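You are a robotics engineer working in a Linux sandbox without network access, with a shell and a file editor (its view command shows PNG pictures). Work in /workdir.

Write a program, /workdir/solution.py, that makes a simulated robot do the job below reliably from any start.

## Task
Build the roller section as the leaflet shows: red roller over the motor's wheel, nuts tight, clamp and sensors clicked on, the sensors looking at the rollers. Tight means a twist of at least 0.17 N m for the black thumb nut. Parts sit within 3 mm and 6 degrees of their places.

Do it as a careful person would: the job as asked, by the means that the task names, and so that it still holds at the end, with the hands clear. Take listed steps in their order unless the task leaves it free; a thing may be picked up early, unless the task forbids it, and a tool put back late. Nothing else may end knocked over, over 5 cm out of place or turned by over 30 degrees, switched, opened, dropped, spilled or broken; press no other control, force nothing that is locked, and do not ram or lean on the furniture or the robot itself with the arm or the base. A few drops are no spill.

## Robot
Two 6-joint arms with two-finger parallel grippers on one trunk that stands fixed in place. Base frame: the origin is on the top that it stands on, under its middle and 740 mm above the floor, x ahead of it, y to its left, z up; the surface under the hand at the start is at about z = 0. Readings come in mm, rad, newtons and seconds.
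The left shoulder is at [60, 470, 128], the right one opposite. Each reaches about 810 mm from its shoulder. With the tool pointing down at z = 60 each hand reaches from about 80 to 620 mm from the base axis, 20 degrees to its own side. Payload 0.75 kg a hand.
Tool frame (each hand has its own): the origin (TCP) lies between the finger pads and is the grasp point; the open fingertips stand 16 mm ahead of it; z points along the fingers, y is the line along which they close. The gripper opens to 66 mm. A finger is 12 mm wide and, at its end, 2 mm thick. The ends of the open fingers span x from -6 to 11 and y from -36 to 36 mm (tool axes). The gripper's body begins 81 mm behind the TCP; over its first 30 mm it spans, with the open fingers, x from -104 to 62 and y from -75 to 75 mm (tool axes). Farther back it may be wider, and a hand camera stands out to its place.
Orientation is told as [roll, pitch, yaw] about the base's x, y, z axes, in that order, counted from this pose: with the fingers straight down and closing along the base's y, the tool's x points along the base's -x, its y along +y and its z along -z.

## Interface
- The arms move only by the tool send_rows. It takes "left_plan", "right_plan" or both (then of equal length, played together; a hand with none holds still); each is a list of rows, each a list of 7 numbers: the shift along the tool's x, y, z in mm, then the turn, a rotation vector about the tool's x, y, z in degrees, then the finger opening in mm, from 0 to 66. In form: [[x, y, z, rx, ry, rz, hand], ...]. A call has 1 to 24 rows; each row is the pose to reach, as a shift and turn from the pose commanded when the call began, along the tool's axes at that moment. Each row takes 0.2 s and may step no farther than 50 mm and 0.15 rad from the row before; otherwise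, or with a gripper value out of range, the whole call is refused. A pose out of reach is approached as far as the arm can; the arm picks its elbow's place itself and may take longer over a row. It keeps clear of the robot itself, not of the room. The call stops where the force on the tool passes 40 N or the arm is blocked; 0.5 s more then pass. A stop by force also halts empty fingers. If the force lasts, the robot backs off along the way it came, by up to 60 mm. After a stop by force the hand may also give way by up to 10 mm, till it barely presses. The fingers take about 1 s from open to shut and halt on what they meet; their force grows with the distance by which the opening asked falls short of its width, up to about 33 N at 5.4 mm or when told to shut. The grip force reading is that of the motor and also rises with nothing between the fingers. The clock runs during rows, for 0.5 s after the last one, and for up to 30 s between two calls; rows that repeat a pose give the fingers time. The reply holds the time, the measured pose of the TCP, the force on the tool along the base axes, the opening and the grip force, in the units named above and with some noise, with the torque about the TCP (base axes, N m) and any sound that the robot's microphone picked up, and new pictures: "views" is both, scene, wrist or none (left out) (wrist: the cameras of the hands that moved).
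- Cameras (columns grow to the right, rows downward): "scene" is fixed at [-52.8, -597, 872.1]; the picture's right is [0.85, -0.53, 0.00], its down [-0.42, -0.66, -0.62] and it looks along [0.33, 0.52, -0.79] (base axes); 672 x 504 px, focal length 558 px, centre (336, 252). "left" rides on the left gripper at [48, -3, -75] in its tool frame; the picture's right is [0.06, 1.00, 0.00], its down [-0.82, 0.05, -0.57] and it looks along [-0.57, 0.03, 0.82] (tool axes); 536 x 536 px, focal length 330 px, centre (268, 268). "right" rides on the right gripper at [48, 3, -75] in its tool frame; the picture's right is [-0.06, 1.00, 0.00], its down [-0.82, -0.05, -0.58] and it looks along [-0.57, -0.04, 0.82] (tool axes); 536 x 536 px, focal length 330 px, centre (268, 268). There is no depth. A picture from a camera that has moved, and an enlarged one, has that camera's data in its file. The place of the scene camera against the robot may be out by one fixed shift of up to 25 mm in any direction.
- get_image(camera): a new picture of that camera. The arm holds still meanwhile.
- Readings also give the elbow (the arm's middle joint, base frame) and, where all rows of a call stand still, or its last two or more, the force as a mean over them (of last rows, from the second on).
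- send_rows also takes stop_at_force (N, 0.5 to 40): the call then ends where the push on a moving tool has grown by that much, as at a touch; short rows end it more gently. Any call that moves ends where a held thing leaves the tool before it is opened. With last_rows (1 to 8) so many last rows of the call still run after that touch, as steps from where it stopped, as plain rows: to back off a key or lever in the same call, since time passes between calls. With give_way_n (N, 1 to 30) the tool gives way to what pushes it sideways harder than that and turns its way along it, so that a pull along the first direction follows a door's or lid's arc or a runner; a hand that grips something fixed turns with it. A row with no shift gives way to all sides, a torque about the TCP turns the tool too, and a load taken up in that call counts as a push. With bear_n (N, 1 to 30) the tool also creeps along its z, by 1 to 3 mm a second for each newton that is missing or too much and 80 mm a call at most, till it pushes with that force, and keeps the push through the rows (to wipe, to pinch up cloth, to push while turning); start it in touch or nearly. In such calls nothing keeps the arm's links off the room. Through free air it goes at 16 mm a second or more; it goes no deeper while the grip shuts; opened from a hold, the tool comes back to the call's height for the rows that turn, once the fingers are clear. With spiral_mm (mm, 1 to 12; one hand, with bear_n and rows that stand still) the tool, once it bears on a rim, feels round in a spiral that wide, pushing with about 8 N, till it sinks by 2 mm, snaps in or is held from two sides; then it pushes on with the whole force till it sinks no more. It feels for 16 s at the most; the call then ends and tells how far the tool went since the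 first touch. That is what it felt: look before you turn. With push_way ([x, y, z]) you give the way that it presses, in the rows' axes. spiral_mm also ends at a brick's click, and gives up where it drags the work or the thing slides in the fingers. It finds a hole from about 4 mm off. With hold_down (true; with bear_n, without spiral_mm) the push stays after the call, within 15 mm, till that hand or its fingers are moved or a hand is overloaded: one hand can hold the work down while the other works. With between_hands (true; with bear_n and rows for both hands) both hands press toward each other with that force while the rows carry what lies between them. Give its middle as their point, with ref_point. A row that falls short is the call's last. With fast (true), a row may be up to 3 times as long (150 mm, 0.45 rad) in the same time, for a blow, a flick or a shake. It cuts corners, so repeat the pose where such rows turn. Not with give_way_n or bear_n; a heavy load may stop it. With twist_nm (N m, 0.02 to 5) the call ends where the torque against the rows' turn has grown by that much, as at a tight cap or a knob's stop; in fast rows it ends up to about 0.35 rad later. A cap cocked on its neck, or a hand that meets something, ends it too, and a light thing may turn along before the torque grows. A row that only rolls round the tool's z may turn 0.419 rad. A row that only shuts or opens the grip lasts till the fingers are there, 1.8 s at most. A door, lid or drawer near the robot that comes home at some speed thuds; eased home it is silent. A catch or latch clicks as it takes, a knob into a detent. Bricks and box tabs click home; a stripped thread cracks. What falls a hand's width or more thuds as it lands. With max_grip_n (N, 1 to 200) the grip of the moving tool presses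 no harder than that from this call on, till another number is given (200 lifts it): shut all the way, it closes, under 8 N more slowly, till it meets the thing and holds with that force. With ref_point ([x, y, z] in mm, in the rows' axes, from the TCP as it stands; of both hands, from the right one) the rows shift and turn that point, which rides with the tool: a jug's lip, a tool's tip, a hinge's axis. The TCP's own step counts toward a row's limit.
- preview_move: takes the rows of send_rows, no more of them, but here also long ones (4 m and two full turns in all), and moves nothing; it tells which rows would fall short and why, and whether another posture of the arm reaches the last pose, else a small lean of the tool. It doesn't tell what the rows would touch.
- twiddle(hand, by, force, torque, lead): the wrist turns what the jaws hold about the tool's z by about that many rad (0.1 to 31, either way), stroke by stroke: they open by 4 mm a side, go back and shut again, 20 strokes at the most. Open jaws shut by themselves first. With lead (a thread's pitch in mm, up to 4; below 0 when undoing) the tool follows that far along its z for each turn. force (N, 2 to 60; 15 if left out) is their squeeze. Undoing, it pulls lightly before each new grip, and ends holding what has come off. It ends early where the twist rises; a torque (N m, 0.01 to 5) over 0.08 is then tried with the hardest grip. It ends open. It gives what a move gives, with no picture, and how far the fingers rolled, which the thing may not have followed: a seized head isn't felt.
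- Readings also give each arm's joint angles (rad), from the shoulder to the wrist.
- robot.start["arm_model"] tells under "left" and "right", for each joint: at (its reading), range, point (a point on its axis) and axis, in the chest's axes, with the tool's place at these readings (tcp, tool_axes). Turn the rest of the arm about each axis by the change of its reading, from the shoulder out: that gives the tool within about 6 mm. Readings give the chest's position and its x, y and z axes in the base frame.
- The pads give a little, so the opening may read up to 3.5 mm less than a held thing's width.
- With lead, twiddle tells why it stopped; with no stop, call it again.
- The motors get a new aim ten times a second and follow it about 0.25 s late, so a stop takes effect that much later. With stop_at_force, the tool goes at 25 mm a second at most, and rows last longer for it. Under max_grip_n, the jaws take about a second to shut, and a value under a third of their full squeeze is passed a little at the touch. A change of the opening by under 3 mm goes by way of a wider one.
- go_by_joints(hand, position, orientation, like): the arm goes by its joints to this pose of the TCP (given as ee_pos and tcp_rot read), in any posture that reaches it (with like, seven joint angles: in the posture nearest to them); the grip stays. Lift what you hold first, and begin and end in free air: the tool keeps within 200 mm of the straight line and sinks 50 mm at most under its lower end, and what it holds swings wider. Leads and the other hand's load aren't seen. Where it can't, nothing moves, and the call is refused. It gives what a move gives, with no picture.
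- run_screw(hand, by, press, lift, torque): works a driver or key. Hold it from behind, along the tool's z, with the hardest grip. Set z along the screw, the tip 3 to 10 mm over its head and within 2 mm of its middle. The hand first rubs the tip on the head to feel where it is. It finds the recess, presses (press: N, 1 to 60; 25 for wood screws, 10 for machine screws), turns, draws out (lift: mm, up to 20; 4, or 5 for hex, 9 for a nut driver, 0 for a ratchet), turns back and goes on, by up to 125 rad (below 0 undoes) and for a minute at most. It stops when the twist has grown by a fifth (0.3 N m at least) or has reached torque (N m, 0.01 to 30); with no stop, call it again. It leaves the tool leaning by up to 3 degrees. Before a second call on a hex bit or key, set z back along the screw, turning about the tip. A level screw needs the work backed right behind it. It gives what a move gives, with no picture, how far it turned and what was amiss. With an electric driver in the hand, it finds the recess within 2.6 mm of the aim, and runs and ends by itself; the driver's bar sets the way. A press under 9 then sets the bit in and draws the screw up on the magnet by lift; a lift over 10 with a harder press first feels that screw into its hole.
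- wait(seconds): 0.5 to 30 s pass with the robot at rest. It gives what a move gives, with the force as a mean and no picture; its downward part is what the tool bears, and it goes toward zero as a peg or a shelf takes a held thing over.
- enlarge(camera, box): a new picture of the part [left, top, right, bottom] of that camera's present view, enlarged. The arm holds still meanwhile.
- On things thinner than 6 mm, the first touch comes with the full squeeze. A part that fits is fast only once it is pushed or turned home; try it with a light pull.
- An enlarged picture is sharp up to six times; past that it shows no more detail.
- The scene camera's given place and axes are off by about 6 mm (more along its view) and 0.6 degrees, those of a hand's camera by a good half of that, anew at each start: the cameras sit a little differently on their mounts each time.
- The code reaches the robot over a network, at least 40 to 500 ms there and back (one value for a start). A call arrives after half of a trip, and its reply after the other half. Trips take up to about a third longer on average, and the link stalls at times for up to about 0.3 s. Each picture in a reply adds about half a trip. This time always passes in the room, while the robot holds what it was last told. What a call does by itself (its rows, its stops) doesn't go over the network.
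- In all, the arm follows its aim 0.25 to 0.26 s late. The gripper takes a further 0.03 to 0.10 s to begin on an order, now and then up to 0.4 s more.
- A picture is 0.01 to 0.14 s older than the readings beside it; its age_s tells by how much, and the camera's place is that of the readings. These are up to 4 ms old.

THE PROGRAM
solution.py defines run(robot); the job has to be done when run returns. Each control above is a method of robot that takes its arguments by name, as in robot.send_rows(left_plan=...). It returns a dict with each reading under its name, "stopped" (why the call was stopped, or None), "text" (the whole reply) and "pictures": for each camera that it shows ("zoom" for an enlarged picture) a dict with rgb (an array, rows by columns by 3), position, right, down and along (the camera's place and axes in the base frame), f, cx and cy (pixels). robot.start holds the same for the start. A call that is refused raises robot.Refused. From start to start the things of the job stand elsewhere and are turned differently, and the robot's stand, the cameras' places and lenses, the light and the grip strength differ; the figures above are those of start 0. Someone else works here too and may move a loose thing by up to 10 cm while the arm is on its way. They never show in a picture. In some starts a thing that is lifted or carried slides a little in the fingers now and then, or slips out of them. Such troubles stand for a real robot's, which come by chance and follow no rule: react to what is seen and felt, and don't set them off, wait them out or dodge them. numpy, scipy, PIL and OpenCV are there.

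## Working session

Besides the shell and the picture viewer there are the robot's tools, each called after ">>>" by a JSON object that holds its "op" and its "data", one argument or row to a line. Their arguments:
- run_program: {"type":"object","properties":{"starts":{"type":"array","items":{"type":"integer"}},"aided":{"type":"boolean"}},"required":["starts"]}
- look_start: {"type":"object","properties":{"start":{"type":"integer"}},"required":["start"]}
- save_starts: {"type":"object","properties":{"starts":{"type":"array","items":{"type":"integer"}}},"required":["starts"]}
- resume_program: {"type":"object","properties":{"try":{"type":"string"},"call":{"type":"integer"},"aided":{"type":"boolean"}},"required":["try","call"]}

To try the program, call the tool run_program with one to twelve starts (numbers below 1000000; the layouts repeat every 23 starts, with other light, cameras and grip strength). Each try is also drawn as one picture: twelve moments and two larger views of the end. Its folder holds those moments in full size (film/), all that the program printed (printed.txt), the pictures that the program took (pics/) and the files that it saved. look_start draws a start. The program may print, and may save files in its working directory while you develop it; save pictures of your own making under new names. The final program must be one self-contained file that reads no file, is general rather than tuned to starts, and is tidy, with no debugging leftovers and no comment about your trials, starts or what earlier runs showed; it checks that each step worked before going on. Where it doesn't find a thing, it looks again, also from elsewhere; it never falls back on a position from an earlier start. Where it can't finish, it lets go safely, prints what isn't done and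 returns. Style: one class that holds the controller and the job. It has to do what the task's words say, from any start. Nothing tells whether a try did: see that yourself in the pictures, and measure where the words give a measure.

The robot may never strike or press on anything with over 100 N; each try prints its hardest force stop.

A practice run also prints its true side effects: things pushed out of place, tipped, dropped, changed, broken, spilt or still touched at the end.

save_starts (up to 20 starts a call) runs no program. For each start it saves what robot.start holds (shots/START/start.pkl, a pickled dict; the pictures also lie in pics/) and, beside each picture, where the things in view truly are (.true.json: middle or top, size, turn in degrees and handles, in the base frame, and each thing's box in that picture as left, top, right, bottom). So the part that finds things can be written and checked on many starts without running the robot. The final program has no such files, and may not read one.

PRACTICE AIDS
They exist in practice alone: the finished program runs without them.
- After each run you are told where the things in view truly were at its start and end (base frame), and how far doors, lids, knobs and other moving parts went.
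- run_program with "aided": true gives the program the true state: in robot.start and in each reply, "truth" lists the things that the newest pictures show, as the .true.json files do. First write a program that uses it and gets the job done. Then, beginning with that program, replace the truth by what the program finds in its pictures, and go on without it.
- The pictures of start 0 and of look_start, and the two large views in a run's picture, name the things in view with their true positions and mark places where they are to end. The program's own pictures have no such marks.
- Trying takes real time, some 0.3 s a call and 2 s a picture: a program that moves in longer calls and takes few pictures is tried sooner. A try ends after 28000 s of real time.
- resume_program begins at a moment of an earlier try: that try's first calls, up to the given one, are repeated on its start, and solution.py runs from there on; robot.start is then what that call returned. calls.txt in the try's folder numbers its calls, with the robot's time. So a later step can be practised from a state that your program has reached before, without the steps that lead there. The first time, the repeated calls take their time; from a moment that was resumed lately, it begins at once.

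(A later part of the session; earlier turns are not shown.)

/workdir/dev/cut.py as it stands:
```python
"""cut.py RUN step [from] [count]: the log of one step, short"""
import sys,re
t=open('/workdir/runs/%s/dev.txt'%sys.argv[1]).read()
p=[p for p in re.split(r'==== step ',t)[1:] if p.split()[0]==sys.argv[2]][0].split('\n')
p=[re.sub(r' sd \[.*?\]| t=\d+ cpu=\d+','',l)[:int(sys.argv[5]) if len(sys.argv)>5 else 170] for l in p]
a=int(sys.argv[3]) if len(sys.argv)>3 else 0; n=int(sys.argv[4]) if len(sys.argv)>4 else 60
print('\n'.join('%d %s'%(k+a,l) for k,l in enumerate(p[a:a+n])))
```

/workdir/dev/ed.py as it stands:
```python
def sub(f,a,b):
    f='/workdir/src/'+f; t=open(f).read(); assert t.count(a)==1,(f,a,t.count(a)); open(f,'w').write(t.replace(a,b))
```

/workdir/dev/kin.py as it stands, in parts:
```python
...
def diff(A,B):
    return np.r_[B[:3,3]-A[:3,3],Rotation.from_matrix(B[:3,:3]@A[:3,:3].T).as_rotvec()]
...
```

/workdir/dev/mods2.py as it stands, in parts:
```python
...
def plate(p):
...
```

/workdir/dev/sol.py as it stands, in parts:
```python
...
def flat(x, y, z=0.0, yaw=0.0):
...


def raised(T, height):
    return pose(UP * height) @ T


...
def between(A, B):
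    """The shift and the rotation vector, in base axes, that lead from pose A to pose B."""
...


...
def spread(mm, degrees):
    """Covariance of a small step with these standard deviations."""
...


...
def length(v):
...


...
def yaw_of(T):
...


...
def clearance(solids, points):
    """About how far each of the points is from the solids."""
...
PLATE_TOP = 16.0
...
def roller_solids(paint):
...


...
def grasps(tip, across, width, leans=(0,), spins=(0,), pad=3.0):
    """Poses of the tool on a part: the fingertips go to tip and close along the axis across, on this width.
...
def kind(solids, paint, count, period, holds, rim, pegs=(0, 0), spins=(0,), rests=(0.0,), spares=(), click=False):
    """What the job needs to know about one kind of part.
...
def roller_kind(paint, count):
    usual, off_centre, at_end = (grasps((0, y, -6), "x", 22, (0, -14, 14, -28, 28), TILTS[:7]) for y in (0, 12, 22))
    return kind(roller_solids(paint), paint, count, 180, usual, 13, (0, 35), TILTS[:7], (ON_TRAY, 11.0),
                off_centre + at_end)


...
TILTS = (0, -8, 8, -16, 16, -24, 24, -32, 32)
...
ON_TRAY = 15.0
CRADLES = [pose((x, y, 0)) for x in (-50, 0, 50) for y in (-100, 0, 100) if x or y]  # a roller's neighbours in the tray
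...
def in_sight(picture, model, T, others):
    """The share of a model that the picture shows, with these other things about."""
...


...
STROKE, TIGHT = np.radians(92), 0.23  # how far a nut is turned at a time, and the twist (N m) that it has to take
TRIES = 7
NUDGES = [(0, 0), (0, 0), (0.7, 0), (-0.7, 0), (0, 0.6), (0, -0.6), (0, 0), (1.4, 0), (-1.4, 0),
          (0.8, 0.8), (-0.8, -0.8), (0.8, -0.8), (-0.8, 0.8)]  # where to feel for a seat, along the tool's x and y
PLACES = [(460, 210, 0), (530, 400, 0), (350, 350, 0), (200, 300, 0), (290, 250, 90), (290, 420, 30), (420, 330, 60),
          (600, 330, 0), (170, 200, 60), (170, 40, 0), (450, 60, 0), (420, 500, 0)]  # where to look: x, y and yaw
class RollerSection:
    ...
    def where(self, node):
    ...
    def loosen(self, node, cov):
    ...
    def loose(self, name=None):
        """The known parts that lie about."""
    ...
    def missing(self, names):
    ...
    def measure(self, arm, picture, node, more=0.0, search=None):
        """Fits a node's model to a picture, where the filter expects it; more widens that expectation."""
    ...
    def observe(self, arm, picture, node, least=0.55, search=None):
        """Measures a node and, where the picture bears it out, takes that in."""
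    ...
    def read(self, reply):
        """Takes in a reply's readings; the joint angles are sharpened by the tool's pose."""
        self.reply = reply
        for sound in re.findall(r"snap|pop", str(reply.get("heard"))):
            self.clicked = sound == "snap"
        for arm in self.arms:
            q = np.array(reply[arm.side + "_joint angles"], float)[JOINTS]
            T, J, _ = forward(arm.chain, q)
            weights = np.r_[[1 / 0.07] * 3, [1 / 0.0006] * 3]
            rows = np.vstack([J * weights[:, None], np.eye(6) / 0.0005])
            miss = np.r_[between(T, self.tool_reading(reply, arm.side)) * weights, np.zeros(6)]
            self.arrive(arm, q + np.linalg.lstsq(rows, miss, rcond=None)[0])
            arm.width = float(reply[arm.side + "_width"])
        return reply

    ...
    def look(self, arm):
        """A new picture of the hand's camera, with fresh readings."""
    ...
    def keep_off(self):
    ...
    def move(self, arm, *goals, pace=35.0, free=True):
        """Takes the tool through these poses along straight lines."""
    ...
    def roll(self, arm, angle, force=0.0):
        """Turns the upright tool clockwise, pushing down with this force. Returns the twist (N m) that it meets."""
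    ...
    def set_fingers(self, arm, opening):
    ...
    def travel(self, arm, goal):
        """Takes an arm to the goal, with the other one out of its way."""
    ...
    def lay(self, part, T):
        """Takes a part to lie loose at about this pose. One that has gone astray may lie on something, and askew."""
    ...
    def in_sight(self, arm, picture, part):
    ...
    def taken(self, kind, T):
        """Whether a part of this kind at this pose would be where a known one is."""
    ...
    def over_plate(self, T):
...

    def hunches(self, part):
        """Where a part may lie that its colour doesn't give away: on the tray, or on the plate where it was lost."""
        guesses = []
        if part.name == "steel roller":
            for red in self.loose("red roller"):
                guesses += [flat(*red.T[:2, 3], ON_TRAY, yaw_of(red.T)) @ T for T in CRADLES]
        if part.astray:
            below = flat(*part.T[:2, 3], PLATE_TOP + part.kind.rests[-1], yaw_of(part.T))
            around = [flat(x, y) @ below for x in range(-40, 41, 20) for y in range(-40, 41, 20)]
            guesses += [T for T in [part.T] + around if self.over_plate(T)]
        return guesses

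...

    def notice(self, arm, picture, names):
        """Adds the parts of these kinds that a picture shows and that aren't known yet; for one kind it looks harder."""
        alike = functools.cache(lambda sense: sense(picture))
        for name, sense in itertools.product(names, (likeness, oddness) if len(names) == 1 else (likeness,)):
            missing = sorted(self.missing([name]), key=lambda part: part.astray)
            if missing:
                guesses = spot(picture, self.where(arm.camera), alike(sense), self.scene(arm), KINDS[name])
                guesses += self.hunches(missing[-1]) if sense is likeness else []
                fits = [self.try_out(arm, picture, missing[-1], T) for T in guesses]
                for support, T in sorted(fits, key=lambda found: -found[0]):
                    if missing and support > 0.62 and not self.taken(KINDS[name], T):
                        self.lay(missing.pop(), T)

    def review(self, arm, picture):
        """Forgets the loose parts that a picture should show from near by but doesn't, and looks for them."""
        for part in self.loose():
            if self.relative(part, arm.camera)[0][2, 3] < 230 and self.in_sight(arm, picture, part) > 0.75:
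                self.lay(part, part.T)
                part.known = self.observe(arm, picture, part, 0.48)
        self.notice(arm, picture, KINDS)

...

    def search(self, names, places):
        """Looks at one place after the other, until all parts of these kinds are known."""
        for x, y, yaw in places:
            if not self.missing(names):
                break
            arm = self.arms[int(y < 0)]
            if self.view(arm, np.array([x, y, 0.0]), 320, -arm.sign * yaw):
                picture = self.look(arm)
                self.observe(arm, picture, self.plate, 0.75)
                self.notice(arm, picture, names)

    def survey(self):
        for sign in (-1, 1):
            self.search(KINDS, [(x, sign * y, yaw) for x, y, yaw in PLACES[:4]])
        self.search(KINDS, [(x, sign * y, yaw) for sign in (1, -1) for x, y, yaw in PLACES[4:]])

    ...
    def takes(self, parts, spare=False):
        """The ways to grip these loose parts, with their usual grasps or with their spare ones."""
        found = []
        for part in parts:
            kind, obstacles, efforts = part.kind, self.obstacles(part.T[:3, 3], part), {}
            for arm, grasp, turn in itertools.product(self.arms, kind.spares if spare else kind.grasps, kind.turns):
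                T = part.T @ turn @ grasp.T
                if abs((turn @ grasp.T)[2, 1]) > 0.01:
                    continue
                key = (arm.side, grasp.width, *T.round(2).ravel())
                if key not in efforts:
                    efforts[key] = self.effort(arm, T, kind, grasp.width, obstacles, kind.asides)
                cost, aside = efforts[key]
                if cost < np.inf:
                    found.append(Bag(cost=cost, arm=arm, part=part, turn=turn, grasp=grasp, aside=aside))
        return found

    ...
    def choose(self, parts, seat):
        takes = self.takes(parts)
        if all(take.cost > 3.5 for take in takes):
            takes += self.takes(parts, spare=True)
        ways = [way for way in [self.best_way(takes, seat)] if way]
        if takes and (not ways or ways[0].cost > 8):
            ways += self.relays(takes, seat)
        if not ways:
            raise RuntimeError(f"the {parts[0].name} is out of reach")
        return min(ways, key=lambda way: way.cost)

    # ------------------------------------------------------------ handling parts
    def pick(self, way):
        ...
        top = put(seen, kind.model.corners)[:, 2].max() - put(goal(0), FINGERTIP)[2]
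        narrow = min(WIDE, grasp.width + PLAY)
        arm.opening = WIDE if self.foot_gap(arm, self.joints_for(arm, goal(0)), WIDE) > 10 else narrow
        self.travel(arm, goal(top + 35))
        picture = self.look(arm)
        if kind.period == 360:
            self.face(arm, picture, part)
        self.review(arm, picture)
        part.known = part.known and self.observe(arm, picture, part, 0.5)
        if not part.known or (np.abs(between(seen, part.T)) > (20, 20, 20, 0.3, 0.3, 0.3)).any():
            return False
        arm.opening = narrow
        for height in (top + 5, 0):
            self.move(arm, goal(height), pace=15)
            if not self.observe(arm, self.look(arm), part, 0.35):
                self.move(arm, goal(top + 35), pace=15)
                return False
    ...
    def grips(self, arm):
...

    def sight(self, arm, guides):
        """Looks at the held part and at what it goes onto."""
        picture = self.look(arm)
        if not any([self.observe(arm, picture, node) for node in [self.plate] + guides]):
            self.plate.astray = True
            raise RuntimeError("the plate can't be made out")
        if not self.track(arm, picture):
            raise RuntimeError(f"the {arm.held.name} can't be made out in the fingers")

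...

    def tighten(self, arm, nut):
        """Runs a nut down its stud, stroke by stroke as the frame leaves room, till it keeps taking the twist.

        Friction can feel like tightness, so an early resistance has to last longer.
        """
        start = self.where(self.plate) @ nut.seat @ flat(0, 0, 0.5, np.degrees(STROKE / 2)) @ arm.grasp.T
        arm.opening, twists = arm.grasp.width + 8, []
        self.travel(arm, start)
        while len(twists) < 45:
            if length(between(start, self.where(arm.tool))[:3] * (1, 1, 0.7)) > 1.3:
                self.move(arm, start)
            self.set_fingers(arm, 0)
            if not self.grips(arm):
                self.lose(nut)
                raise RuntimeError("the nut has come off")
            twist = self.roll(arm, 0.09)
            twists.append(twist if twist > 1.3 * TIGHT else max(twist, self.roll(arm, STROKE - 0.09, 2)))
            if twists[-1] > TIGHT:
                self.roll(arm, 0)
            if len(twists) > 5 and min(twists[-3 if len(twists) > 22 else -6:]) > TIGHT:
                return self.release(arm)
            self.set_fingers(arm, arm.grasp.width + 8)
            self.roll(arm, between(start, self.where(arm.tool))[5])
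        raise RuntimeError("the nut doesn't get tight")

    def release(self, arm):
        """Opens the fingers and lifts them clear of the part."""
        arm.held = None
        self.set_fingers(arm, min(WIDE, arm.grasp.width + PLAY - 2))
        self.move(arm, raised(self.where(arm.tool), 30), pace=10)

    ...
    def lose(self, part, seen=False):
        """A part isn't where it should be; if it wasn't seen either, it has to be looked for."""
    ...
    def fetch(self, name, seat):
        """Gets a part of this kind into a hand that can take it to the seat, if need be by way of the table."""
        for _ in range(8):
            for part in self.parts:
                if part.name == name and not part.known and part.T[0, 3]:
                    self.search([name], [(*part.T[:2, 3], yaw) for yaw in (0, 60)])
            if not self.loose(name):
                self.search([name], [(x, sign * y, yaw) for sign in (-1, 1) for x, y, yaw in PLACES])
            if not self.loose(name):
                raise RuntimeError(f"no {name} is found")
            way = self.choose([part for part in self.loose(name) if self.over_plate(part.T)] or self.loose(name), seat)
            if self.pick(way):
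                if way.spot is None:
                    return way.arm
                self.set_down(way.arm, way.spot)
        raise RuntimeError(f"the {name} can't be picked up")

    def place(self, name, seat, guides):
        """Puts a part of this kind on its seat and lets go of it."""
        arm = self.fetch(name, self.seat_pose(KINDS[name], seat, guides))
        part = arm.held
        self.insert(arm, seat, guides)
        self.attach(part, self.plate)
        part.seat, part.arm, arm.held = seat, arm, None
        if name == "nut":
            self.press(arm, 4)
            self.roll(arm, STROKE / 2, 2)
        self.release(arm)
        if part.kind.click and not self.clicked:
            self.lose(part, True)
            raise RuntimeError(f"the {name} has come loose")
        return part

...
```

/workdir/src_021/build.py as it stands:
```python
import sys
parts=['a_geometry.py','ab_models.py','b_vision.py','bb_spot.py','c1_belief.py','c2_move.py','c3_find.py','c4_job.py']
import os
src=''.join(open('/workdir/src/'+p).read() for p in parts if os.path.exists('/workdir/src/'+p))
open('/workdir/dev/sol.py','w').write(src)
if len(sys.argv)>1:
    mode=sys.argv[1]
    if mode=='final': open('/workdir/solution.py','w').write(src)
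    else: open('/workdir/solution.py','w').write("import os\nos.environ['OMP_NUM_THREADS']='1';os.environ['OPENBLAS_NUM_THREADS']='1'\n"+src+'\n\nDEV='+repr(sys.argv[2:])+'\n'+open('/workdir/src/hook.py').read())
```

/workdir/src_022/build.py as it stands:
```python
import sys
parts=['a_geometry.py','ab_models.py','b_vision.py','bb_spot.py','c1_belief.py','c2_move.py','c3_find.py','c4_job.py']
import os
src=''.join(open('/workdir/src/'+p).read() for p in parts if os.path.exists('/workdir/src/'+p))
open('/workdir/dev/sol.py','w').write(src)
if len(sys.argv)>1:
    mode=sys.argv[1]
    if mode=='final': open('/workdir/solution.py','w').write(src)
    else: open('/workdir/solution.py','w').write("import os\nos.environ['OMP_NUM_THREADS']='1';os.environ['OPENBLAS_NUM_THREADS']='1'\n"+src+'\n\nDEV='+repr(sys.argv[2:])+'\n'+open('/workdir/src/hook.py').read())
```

```bash
cd /workdir/dev; python cut.py 021_start67 0 0 60 150 | cut -c1-140; grep -n "====\|!!!" ../runs/021_start67/dev.txt | head -12;  python cut.py 022_start86 0 18 30 150 | cut -c1-140
```

```text
0 0 motor call 61
1 #61 fetch motor 
2 #61 relays  
3 #61 pick right motor cost 6.16 [164.25 -217.42 25.00 | 0.00 0.00 95.78] w 24 at [ 163.45 -209.46    0.  ] aside 0 RELAY
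4    pic [64] r motor sup 0.92 n 110 move [1.02 -0.05 -0.91 | 0.04 0.05 -0.02] 
5    pic [64] r motor sup 0.30 n 109 move [1.22 0.39 -0.79 | -0.16 0.07 -0.73] 
6    pic [64] r motor sup 0.92 n 110 move [1.02 -0.05 -0.91 | 0.04 0.05 -0.02] 
7    pic [64] r nut sup 0.88 n 51 move [0.57 -1.38 0.42 | -0.04 -0.24 9.23] 
8    pic [64] r motor sup 0.91 n 109 move [-0.04 0.01 -0.14 | 0.04 0.04 -0.01] 
9    pic [66] r motor sup 0.89 n 145 move [0.18 0.36 0.04 | 0.04 0.07 -0.06] 
10    pic [68] r motor sup 0.83 n 181 move [0.53 -0.07 -0.20 | -0.07 -0.10 0.02] 
11    #69 servo 1 calls from [-0.64 -0.72 -1.40 | -0.23 -0.01 0.00] to [-0.03 0.33 0.10 | 0.17 -0.33 -0.10]
12    #70 fingers 0 -> 23.0 32.9
13    pic [71] r motor sup 0.80 n 148 move [0.02 0.18 0.15 | -0.03 -0.00 -0.00] 
14    picked True
15 #71 set_down right 
16    pic [73] r motor sup 0.80 n 147 move [0.21 0.04 -0.29 | 0.29 -0.61 0.07] 
17    pic [73] r motor sup 0.79 n 142 move [0.20 0.18 -0.44 | 0.61 -0.70 0.02] wide
18 #74 release right
19 #76 pick left motor cost 1.96 [163.88 -13.46 25.00 | -0.00 -0.00 -90.04] w 24 at [163.89   0.54   0.  ] aside 0 
20    pic [81] l motor sup 0.90 n 102 move [0.34 0.51 -0.72 | 0.14 -0.30 0.22] 
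21    pic [81] l motor sup 0.35 n 123 move [0.03 -0.47 -0.95 | -0.05 -0.07 -2.01] 
22    pic [81] l motor sup 0.90 n 102 move [0.34 0.51 -0.72 | 0.14 -0.30 0.22] 
23    pic [81] l motor sup 0.89 n 105 move [0.09 0.05 -0.13 | 0.08 -0.17 -0.02] 
24    pic [83] l motor sup 0.90 n 152 move [0.07 0.13 0.24 | 0.02 -0.07 -0.03] 
25    pic [85] l motor sup 0.80 n 209 move [-0.16 -0.11 0.18 | -0.01 0.12 0.07] 
26    #87 servo 2 calls from [0.28 0.79 -1.84 | 0.43 -0.05 0.14] to [0.19 0.17 -1.43 | 0.25 0.07 0.13]
27    #88 fingers 0 -> 22.9 32.8
28    pic [89] l motor sup 0.81 n 191 move [-0.03 -0.14 0.15 | -0.14 0.11 -0.05] 
29    picked True
30 #89 insert left  
31    pic [91] l plate sup 0.92 n 477 move [-0.09 0.06 -0.05 | -0.05 0.01 0.10] 
32    pic [91] l motor sup 0.70 n 172 move [-0.14 0.12 0.17 | 0.18 0.13 -0.20] 
33    pic [91] l motor sup 0.77 n 173 move [1.94 -0.65 -2.09 | -2.83 -1.47 -0.47] wide
34    held in plate [-75.41 -1.35 22.52 | -3.19 -1.02 -0.30] F [1.8, -2.4, -3.8] w 22.9
35    pic [93] l plate sup 0.89 n 473 move [-0.09 0.19 -0.20 | -0.01 0.03 0.00] 
36    pic [93] l motor sup 0.73 n 174 move [0.05 -0.05 -0.05 | -0.12 0.01 0.02] 
37    pic [93] l motor sup 0.73 n 174 move [0.17 -0.17 -0.19 | -0.43 0.03 0.08] wide
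38    held in plate [-76.52 0.12 9.35 | -0.18 0.10 0.20] F [2.7, -2.5, -3.3] w 22.9
39    #96 servo 3 calls from [-0.26 -0.47 -4.33 | -0.10 -0.18 -0.20] to [-0.71 0.52 -3.16 | 0.06 -0.01 -0.01]
40 #96 dip left 7.64746483919291
41 #97 dip left 2.751827967216137
42    pic [99] l plate sup 0.92 n 462 move [-0.02 -0.30 -0.11 | -0.01 0.05 -0.06] 
43    pic [99] l motor sup 0.73 n 172 move [0.10 -0.04 -0.09 | -0.08 -0.07 0.04] 
44    pic [99] l motor sup 0.72 n 172 move [0.15 -0.11 -0.15 | -0.26 -0.06 0.08] wide
45    held in plate [-76.20 0.29 3.14 | -0.26 0.42 0.31] F [-1.3, 3.3, -0.8] w 22.9
46 #99 dip left -6.15178196288395
47    pic [101] l plate sup 0.91 n 470 move [-0.02 0.14 0.30 | -0.01 -0.05 0.05] 
48    pic [101] l motor sup 0.71 n 173 move [0.01 -0.01 -0.02 | -0.03 0.02 0.02] 
49    pic [101] l motor sup 0.71 n 173 move [0.06 -0.05 -0.08 | -0.14 0.01 0.04] wide
50    held in plate [-74.93 1.11 9.34 | 0.18 -0.23 0.43] F [1.8, -2.7, -2.4] w 22.9
51    #104 servo 3 calls from [-1.11 0.97 -4.39 | 0.23 0.18 -0.43] to [0.05 0.63 -3.44 | -0.27 0.43 -0.05]
52 #104 dip left 8.00598794032284
53 #105 dip left 1.6052853118674655
54    pic [107] l plate sup 0.92 n 480 move [0.06 0.14 0.04 | -0.01 0.01 -0.01] 
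55    pic [107] l motor sup 0.69 n 164 move [-0.02 -0.02 0.01 | -0.03 0.07 0.03] 
56    pic [107] l motor sup 0.60 n 170 move [1.86 -0.03 -2.10 | 0.20 -1.52 0.28] wide
57    held in plate [-76.60 -1.47 1.67 | -0.02 1.10 0.27] F [-1.3, 2.8, -2.8] w 22.9
58 #107 push_home left   
59 #108 press left 6
83:==== step 0 motor call 61
152:==== step 1 clamp call 115
225:  !!! mount RuntimeError the clamp has come loose
228:==== again 1 clamp call 184
264:  !!! mount RuntimeError the clamp has come loose
267:==== again 1 clamp call 216
305:  !!! mount RuntimeError the clamp has come loose
308:==== again 1 clamp call 243
432:  !!! mount RuntimeError the clamp has come loose
435:==== again 1 clamp call 324
562:  !!! mount RuntimeError the clamp has come loose
565:==== again 1 clamp call 438
18 #76 pick left motor cost 1.90 [165.20 -13.63 25.00 | 0.00 0.00 -89.88] w 24 at [165.17   0.37   0.  ] aside 0 
19    pic [81] l motor sup 0.90 n 119 move [1.50 0.19 -0.50 | 0.04 -0.36 -0.02] 
20    pic [81] l motor sup 0.25 n 113 move [-1.02 0.21 -0.47 | -0.00 -0.01 -1.26] 
21    pic [81] l motor sup 0.90 n 119 move [1.50 0.19 -0.50 | 0.04 -0.36 -0.02] 
22    pic [81] l motor sup 0.89 n 115 move [0.09 0.03 -0.09 | 0.03 -0.20 -0.01] 
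23    pic [83] l motor sup 0.93 n 139 move [-0.25 0.12 0.03 | -0.09 -0.13 0.07] 
24    pic [85] l motor sup 0.83 n 204 move [0.05 0.06 0.41 | -0.03 0.16 0.05] 
25    #87 servo 2 calls from [1.20 -0.55 -0.48 | 0.13 0.00 0.38] to [-0.06 0.28 0.59 | 0.24 0.27 -0.29]
26    #88 fingers 0 -> 23.0 33.2
27    pic [89] l motor sup 0.84 n 197 move [-0.25 -0.16 -0.03 | -0.11 0.27 0.06] 
28    picked True
29 #89 insert left  
30    pic [91] l plate sup 0.89 n 413 move [-0.17 0.28 0.16 | -0.00 -0.03 0.03] 
31    pic [91] l motor sup 0.77 n 180 move [-0.50 -0.50 0.46 | -0.61 0.90 0.53] 
32    pic [91] l motor sup 0.76 n 178 move [-0.93 0.21 0.92 | 1.41 1.08 0.38] wide
33    held in plate [-78.99 -2.55 26.43 | -1.09 1.53 0.81] F [1.9, -2.7, -3.7] w 23.0
34    pic [93] l plate sup 0.91 n 375 move [-0.04 0.17 -0.13 | -0.02 0.03 0.03] 
35    pic [93] l motor sup 0.78 n 181 move [-0.08 -0.05 0.12 | -0.04 0.11 0.07] 
36    pic [93] l motor sup 0.77 n 176 move [2.02 1.48 -2.36 | 1.31 -3.17 -1.77] wide
37    held in plate [-75.84 0.22 11.84 | 0.01 0.05 0.18] F [0.9, -2.2, -1.1] w 23.0
38    #97 servo 4 calls from [-0.26 0.18 -6.83 | -0.05 0.01 -0.18] to [-0.48 0.85 -4.00 | 0.02 0.03 -0.20]
39 #97 dip left 8.497501728430887
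40 #98 dip left 5.227608435649241
41    pic [100] l plate sup 0.92 n 365 move [-0.03 -0.02 -0.15 | -0.00 0.00 0.01] 
42    pic [100] l motor sup 0.80 n 172 move [-0.04 -0.04 0.08 | -0.01 0.07 0.08] 
43    pic [100] l motor sup 0.79 n 175 move [-0.55 0.70 0.60 | 2.16 0.27 -0.05] wide
44    held in plate [-75.54 0.64 5.96 | -0.03 0.37 0.31] F [-4.6, 7.2, 2.1] w 23.0
45 #100 dip left -3.3019991452500506
46 #101 dip left -2.9200469214936
47 #102 dip left -2.5490438462469456
```

```bash
cd /workdir/dev; cat > /tmp/e6.py <<'E'
from ed import sub
t=open('/workdir/src/c4_job.py').read()
a=t.index('    def tighten(self, arm, nut):'); b=t.index('    def release(self, arm):')
t=t[:a]+'''    def stroke(self, arm, steps):
        """Turns the gripped nut on, but stops after the step in which it resists. Returns the twist that it took.

        Fingers that slip far round a tight nut would walk off it and drag the plate along.
        """
        for angle in np.diff(np.r_[0, np.linspace(0.23, STROKE, steps)]):
            twist = self.roll(arm, angle, 2)
            if twist > TIGHT:
                self.roll(arm, 0)
                break
        return twist

    def tighten(self, arm, nut):
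        """Runs a nut down its stud, stroke by stroke as the frame leaves room, till it keeps taking the twist.

        Friction can feel like tightness, so an early resistance has to last longer.
        """
        over = lambda height: self.where(self.plate) @ nut.seat @ flat(0, 0, height, np.degrees(STROKE / 2)) @ arm.grasp.T
        arm.opening, twists = arm.grasp.width + 8, []
        self.travel(arm, over(30))
        self.see_plate(arm, self.look(arm))
        start = over(0.5)
        while len(twists) < 45:
            for _ in range(2):
                if length(between(start, self.where(arm.tool))[:3] * (1, 1, 0.7)) > 1.3:
                    self.move(arm, start, pace=15)
            self.set_fingers(arm, 0)
            if not self.grips(arm):
                if not twists:
                    self.lose(nut)
                raise RuntimeError("the fingers don't get hold of the nut")
            late = nut.strokes > 19
            twists.append(self.stroke(arm, 7 if late or twists and twists[-1] > TIGHT else 2))
            nut.strokes += 1
            if len(twists) > 2 and min(([0] + twists)[-3 if late else -6:]) > TIGHT:
                return self.release(arm)
            self.set_fingers(arm, arm.grasp.width + 8)
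            self.roll(arm, between(start, self.where(arm.tool))[5])
        raise RuntimeError("the nut doesn't get tight")

'''+t[b:]
open('/workdir/src/c4_job.py','w').write(t)
sub('c4_job.py','''    def sight(self, arm, guides):
        """Looks at the held part and at what it goes onto."""
        picture = self.look(arm)
        if not any([self.observe(arm, picture, node) for node in [self.plate] + guides]):
            self.plate.astray = True
            raise RuntimeError("the plate can't be made out")
''','''    def see_plate(self, arm, picture, guides=()):
        if not any([self.observe(arm, picture, node) for node in (self.plate, *guides)]):
            self.plate.astray = True
            raise RuntimeError("the plate can't be made out")

    def sight(self, arm, guides):
        """Looks at the held part and at what it goes onto."""
        picture = self.look(arm)
        self.see_plate(arm, picture, guides)
''')
sub('c4_job.py','''        part.seat, part.arm, arm.held = seat, arm, None
''','''        part.seat, part.arm, part.strokes, arm.held = seat, arm, 0, None
''')
sub('c4_job.py','''        for arm in self.arms:
            part = arm.held
            slipped''','''        self.loosen(self.plate, spread((3, 3, 0), (0, 0, 0.7)))
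        for arm in self.arms:
            part = arm.held
            slipped''')
sub('c4_job.py','''            for part in self.parts:
                if part.name == name and not part.known and part.T[0, 3]:
                    self.search([name], [(*part.T[:2, 3], yaw) for yaw in (0, 60)])
            if not self.loose(name):
                self.search([name], [(x, sign * y, yaw) for sign in (-1, 1) for x, y, yaw in PLACES])
            if not self.loose(name):
                raise RuntimeError(f"no {name} is found")
''','''            self.seek(name)
''')
sub('c4_job.py','''        if not ways:
            raise RuntimeError(f"the {parts[0].name} is out of reach")''','''        if not ways:
            for part in parts:
                part.known = False
            raise RuntimeError(f"the {parts[0].name} is out of reach")''')
sub('c4_job.py','self.observe(arm, picture, part, 0.5)','self.observe(arm, picture, part, 0.44)')
sub('c4_job.py','''found.append(Bag(cost=cost, arm=arm,''','''found.append(Bag(cost=cost + spare, arm=arm,''')
sub('ab_models.py','''    usual, off_centre, at_end = (grasps((0, y, -6), "x", 22, (0, -14, 14, -28, 28), TILTS[:7]) for y in (0, 12, 22))
    return kind(roller_solids(paint), paint, count, 180, usual, 13, (0, 35), TILTS[:7], (ON_TRAY, 11.0),
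                off_centre + at_end)
''','''    holds = [grasps((0, y, -6), "x", 22, (0, -14, 14, -28, 28), TILTS[:7]) for y in (0, 16)]
    return kind(roller_solids(paint), paint, count, 180, holds[0], 13, (0, 35), TILTS[:7], (ON_TRAY, 11.0), holds[1])
''')
sub('c1_belief.py','''(0, -0.6), (0, 0), (1.4, 0), (-1.4, 0),
          (0.8, 0.8), (-0.8, -0.8), (0.8, -0.8), (-0.8, 0.8)]  # where to feel for a seat, along the tool's x and y''','''(0, -0.6), (0, 1.2), (0, -1.2), (1.4, 0), (-1.4, 0),
          (0.8, 0.8), (-0.8, -0.8), (0.8, -0.8), (-0.8, 0.8)]  # where to feel for a seat, along the tool's x and y''')
t=open('/workdir/src/c3_find.py').read()
a=t.index('    def hunches(self, part):'); b=t.index('    def notice(')
t=t[:a]+'''    def cradles(self, name):
        """The places in the tray where a steel roller may lie, going by the red one."""
        reds = self.loose("red roller") if name == "steel roller" else []
        return [flat(*red.T[:2, 3], ON_TRAY, yaw_of(red.T)) @ T for red in reds for T in CRADLES]

    def hunches(self, part):
        """Where a part may lie that its colour doesn't give away: on the tray, or on the plate where it was lost."""
        below = flat(*part.T[:2, 3], PLATE_TOP + part.kind.rests[-1], yaw_of(part.T))
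        around = [flat(x, y) @ below for x in range(-40, 41, 20) for y in range(-40, 41, 20)]
        return self.cradles(part.name) + [T for T in [part.T] + around if part.astray and self.over_plate(T)]

    def try_out(self, arm, picture, part, T):
        """By how much a picture bears out that a part lies at about this pose, and the pose that fits best."""
        trial = Bag(**vars(part))
        self.lay(trial, T)
        barred = self.taken(part.kind, T) or clearance(self.keep_off(), T[None, :3, 3])[0] < 0
        if barred or self.in_sight(arm, picture, trial) < 0.75:
            return 0.0, T
        found = self.measure(arm, picture, trial)
        seen = self.where(arm.camera) @ found.T
        margin = found.support * (found.count > 8) - (0.52 if found.count > 50 and found.T[2, 3] < NEAR else 0.62)
        return margin, seen if part.astray else flat(*seen[:2, 3], T[2, 3], yaw_of(seen))

'''+t[b:]
t=t.replace('''                for support, T in sorted(fits, key=lambda found: -found[0]):
                    if missing and support > 0.62 and''','''                for margin, T in sorted(fits, key=lambda found: -found[0]):
                    if missing and margin > 0 and''')
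t=t.replace("[0][2, 3] < 230 and","[0][2, 3] < NEAR and").replace("part, 0.48)","part, 0.44)")
t=t.replace("def search(self, names, places):","def search(self, names, places, distance=320):").replace("0.0]), 320, -arm.sign","0.0]), distance, -arm.sign")
t=t.replace('''    def survey(self):''','''    def seek(self, name):
        """Looks for the missing parts of a kind where they were last; if none is at hand, wherever they may be."""
        for part in self.missing([name]):
            for yaw, distance in ((0, 320), (60, 210)) if part.T[0, 3] else ():
                self.search([name], [(*part.T[:2, 3], yaw)], distance)
        likely = [((*T[:2, 3], 30), 210) for T in self.cradles(name)]
        for place, distance in likely + [((x, sign * y, yaw), 320) for sign in (-1, 1) for x, y, yaw in PLACES]:
            if not self.loose(name):
                self.search([name], [place], distance)
        if not self.loose(name):
            raise RuntimeError(f"no {name} is found")

    def survey(self):''')
open('/workdir/src/c3_find.py','w').write(t)
sub('c1_belief.py','TRIES = 7\n','NEAR = 230.0  # within this distance a picture tells for sure whether a part is there\nTRIES = 7\n')
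E
PYTHONPATH=/workdir/dev python /tmp/e6.py; cd ../src; python build.py; awk 'length>120{print FILENAME": "FNR": "length}' ../dev/sol.py
```

```text
../dev/sol.py: 1273: 121
../dev/sol.py: 1590: 122
```

```bash
cd /workdir/dev; cat > /tmp/e7.py <<'E'
from ed import sub
sub('c4_job.py','if len(twists) > 2 and min(([0] + twists)','if min(([0] + twists)')
sub('c4_job.py','''        over = lambda height: self.where(self.plate) @ nut.seat @ flat(0, 0, height, np.degrees(STROKE / 2)) @ arm.grasp.T
        arm.opening, twists = arm.grasp.width + 8, []
        self.travel(arm, over(30))
        self.see_plate(arm, self.look(arm))
        start = over(0.5)
''','''        hold = nut.seat @ flat(0, 0, 0.5, np.degrees(STROKE / 2)) @ arm.grasp.T
        arm.opening, twists = arm.grasp.width + 8, []
        self.travel(arm, raised(self.where(self.plate) @ hold, 30))
        self.see_plate(arm, self.look(arm))
        start = self.where(self.plate) @ hold
''')
sub('c3_find.py','''"""Adds the parts of these kinds that a picture shows and that aren't known yet; for one kind it looks harder."""''','''"""Adds the missing parts of these kinds that a picture shows; for a single kind it looks harder."""''')
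E
PYTHONPATH=/workdir/dev python /tmp/e7.py; cd ../src; python build.py; awk 'length>120{print FILENAME": "FNR": "length}' ../dev/sol.py; cd ../dev; cat plan_test.py; (time timeout 550 python plan_test.py $(seq 0 22)) 2>&1 | tail -40 | cut -c1-260
```

```text
from tools import *
from multiprocessing import Pool
class R: pass
only=[a for a in sys.argv[1:] if not a.isdigit()]
def one(s):
    r=R(); r.start=start(s); job=RollerSection(r); out=[]
    job.plate.known=True; job.middle=-10 if s%23 in (8,17,22) else 40; job.plate.T=flat(304,-10 if s%23 in (8,17,22) else 40,16,-90)
    for n,T in truth(s):
        p=[p for p in job.parts if p.name==n and not p.known][0]; job.lay(p,T)
    for name,seat,car in STEPS:
        if not job.loose(name): out.append('%d %s not in truth'%(s,name)); continue
        t0=time.time(); S=job.plate.T@seat
        if only and not any(o in name for o in only):
            p=job.loose(name)[0]; p.parent=job.plate; p.T=seat; continue
        try: w=job.choose(job.loose(name),S)
        except RuntimeError as e:
            out.append('%d !!! %s %s'%(s,e,[p.T[:2,3] for p in job.loose(name)])); p=job.loose(name)[0]; p.parent=job.plate; p.T=seat; continue
        T=w.part.T@w.turn@w.grasp.T; U=(S if w.spot is None else w.spot)@w.grasp.T; q=job.reaches(w.arm,T)
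        out.append('%d %s %s cost %.1f w %d at %s tilt %.0f aside %.0f foot %.0f wall %.0f q %s place tilt %.0f %s %.1fs'%(s,name,w.arm.side[0],w.cost,w.grasp.width,w.part.T[:2,3].round(),np.degrees(np.arccos(-T[2,2]-1e-9)),w.aside,job.foot_gap(w.arm,q,w.grasp.width+PLAY),job.wall_gap(w.arm,q),q[[1,2,5]],np.degrees(np.arccos(-U[2,2]-1e-9)),'' if w.spot is None else 'RELAY %s %d'%(w.spot[:2,3],yaw_of(w.spot)),time.time()-t0))
        w.part.parent=job.plate; w.part.T=seat
    return out
if __name__=='__main__':
    with Pool(2) as p:
        for out in p.imap(one,[int(a) for a in sys.argv[1:] if a.isdigit()]): print('\n'.join(out),flush=True)
21 nut r cost 0.9 w 24 at [ 304. -313.] tilt 0 aside 0 foot 147 wall 1060 q [ 0.03  2.28 -0.02] place tilt 0  0.4s
21 nut r cost 0.9 w 24 at [ 420. -239.] tilt 0 aside 0 foot 278 wall 1001 q [ 0.4   1.72 -0.13] place tilt 0  0.4s
21 nut r cost 5.1 w 24 at [ 394. -288.] tilt 0 aside 0 foot 235 wall 1026 q [0.27 1.93 0.08] place tilt 0 RELAY [165.   0.] -90 0.6s
21 nut not in truth
21 steel roller l cost 1.6 w 22 at [296. 335.] tilt 0 aside 0 foot 120 wall 123 q [-0.02  2.33  0.31] place tilt 16  1.0s
21 steel roller l cost 2.3 w 22 at [198. 355.] tilt 0 aside 0 foot 21 wall 67 q [-0.31  2.64  0.48] place tilt 8  0.9s
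21 steel roller l cost 2.2 w 22 at [208. 404.] tilt 0 aside 0 foot 21 wall 81 q [-0.38  2.7   0.21] place tilt 0  0.7s
21 steel roller l cost 2.1 w 22 at [219. 453.] tilt 0 aside 0 foot 19 wall 113 q [-0.38  2.7  -0.1 ] place tilt 0  0.8s
21 steel roller not in truth
21 red roller l cost 0.6 w 22 at [306. 383.] tilt 0 aside 0 foot 121 wall 120 q [-0.05  2.37  0.13] place tilt 0  0.3s
21 rail l cost 1.4 w 12 at [342. 265.] tilt 0 aside 0 foot 188 wall 161 q [0.21 2.05 0.59] place tilt 0  0.8s
21 rail r cost 2.8 w 12 at [ 333. -177.] tilt 8 aside 0 foot 232 wall 1000 q [0.29 1.93 0.89] place tilt 8  0.4s
21 stop r cost 2.3 w 14 at [ 486. -361.] tilt 0 aside 0 foot 301 wall 1033 q [0.45 1.65 0.07] place tilt 0  0.6s
21 stop l cost 2.3 w 14 at [518. 477.] tilt 0 aside 0 foot 312 wall 122 q [0.5  1.56 0.35] place tilt 0  0.4s
21 sensor not in truth
21 sensor not in truth
22 motor r cost 6.0 w 24 at [ 210. -343.] tilt 0 aside 0 foot 38 wall 1068 q [-0.28  2.62 -0.31] place tilt 0 RELAY [165.   0.] -90 1.4s
22 clamp r cost 2.1 w 44 at [ 277. -434.] tilt 8 aside 0 foot 44 wall 1034 q [-0.22  2.53  1.56] place tilt 8  0.8s
22 green frame r cost 0.9 w 8 at [ 478. -186.] tilt 0 aside 0 foot 341 wall 918 q [ 0.6   1.25 -0.94] place tilt 0  0.3s
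22 pink frame l cost 0.5 w 8 at [477. 181.] tilt 0 aside 0 foot 343 wall 174 q [ 0.61  1.24 -0.96] place tilt 0  0.3s
22 nut r cost 0.9 w 24 at [ 429. -386.] tilt 0 aside 0 foot 239 wall 997 q [0.27 1.93 0.05] place tilt 0  0.4s
22 nut r cost 0.9 w 24 at [ 403. -321.] tilt 0 aside 0 foot 220 wall 985 q [ 0.26  1.95 -0.25] place tilt 0  0.2s
22 nut not in truth
22 nut not in truth
22 steel roller l cost 2.7 w 22 at [275. 409.] tilt 0 aside 0 foot 73 wall 62 q [-0.16  2.5   0.46] place tilt 24  1.0s
22 steel roller l cost 2.6 w 22 at [294. 311.] tilt 0 aside 0 foot 116 wall 77 q [0.01 2.3  0.78] place tilt 24  1.5s
22 steel roller l cost 2.7 w 22 at [196. 291.] tilt 0 aside 0 foot 60 wall 37 q [-0.16  2.5   1.1 ] place tilt 16  1.5s
22 steel roller l cost 3.6 w 22 at [186. 340.] tilt 14 aside 0 foot 24 wall 46 q [-0.17  2.54  0.64] place tilt 16  0.9s
22 steel roller l cost 6.7 w 22 at [177. 389.] tilt 28 aside 0 foot 10 wall 69 q [-0.08  2.53  0.32] place tilt 29  0.4s
22 red roller l cost 1.7 w 22 at [284. 360.] tilt 0 aside 0 foot 88 wall 64 q [-0.08  2.41  0.64] place tilt 0  1.0s
22 rail r cost 2.0 w 12 at [ 306. -248.] tilt 0 aside 0 foot 171 wall 983 q [0.16 2.12 0.64] place tilt 0  0.7s
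22 rail l cost 1.5 w 12 at [314. 225.] tilt 0 aside 0 foot 193 wall 119 q [0.22 2.04 0.64] place tilt 0  0.3s
22 stop r cost 2.4 w 14 at [ 521. -427.] tilt 0 aside 0 foot 313 wall 1002 q [0.52 1.54 0.58] place tilt 0  0.5s
22 stop l cost 5.3 w 14 at [606. 333.] tilt 0 aside 0 foot 424 wall 132 q [0.89 0.85 0.02] place tilt 0  0.3s
22 sensor not in truth
22 sensor not in truth

real	2m33.788s
user	4m59.465s
sys	0m0.399s
```

```bash
cd /workdir/src; python - <<'E'
t=open('build.py').read()
t=t.replace("open('/workdir/src/hook.py').read())","open('/workdir/src/hook.py').read().replace(\"exec(open('/workdir/src/experiments.py').read())\",open('/workdir/src/experiments.py').read()))")
open('build.py','w').write(t)
E
python build.py dev; grep -n "open(" ../solution.py; cd ../dev; (timeout 550 python plan_test.py motor clamp roller $(seq 0 22)) > /tmp/plan.txt 2>&1; grep -c . /tmp/plan.txt; grep '!!!' /tmp/plan.txt; awk '{for(i=1;i<=NF;i++) if($i=="foot" && $(i+1)<8) print}' /tmp/plan.txt | cut -c1-200
```

```text
1761:_f = open('dev.txt', 'w')
1810:        if first: pickle.dump(state, open('state_%d.pkl' % s.done, 'wb'))
1855:    pickle.dump({a: b for a, b in vars(job).items() if a not in ('robot', 'reply')}, open('state_%d.pkl' % job.done, 'wb'))
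1876:    pickle.dump(out, open('zone.pkl', 'wb'))
1881:        job = Dev.__new__(Dev); vars(job).update(pickle.load(open(DEV.pop(1), 'rb'))); job.robot = spy
1895:        pickle.dump(LOG, open('log.pkl', 'wb'))
270
13 clamp r cost 7.1 w 44 at [ 189. -391.] tilt 32 aside 0 foot 5 wall 1082 q [-0.07  2.51 -0.4 ] place tilt 32  0.9s
17 clamp r cost 7.8 w 44 at [ 174. -387.] tilt 24 aside 0 foot 2 wall 1057 q [-0.17  2.56 -0.37] place tilt 24  0.7s
17 steel roller l cost 7.6 w 22 at [179. 382.] tilt 28 aside 0 foot 5 wall 69 q [-0.1   2.56  0.43] place tilt 29  1.4s
```

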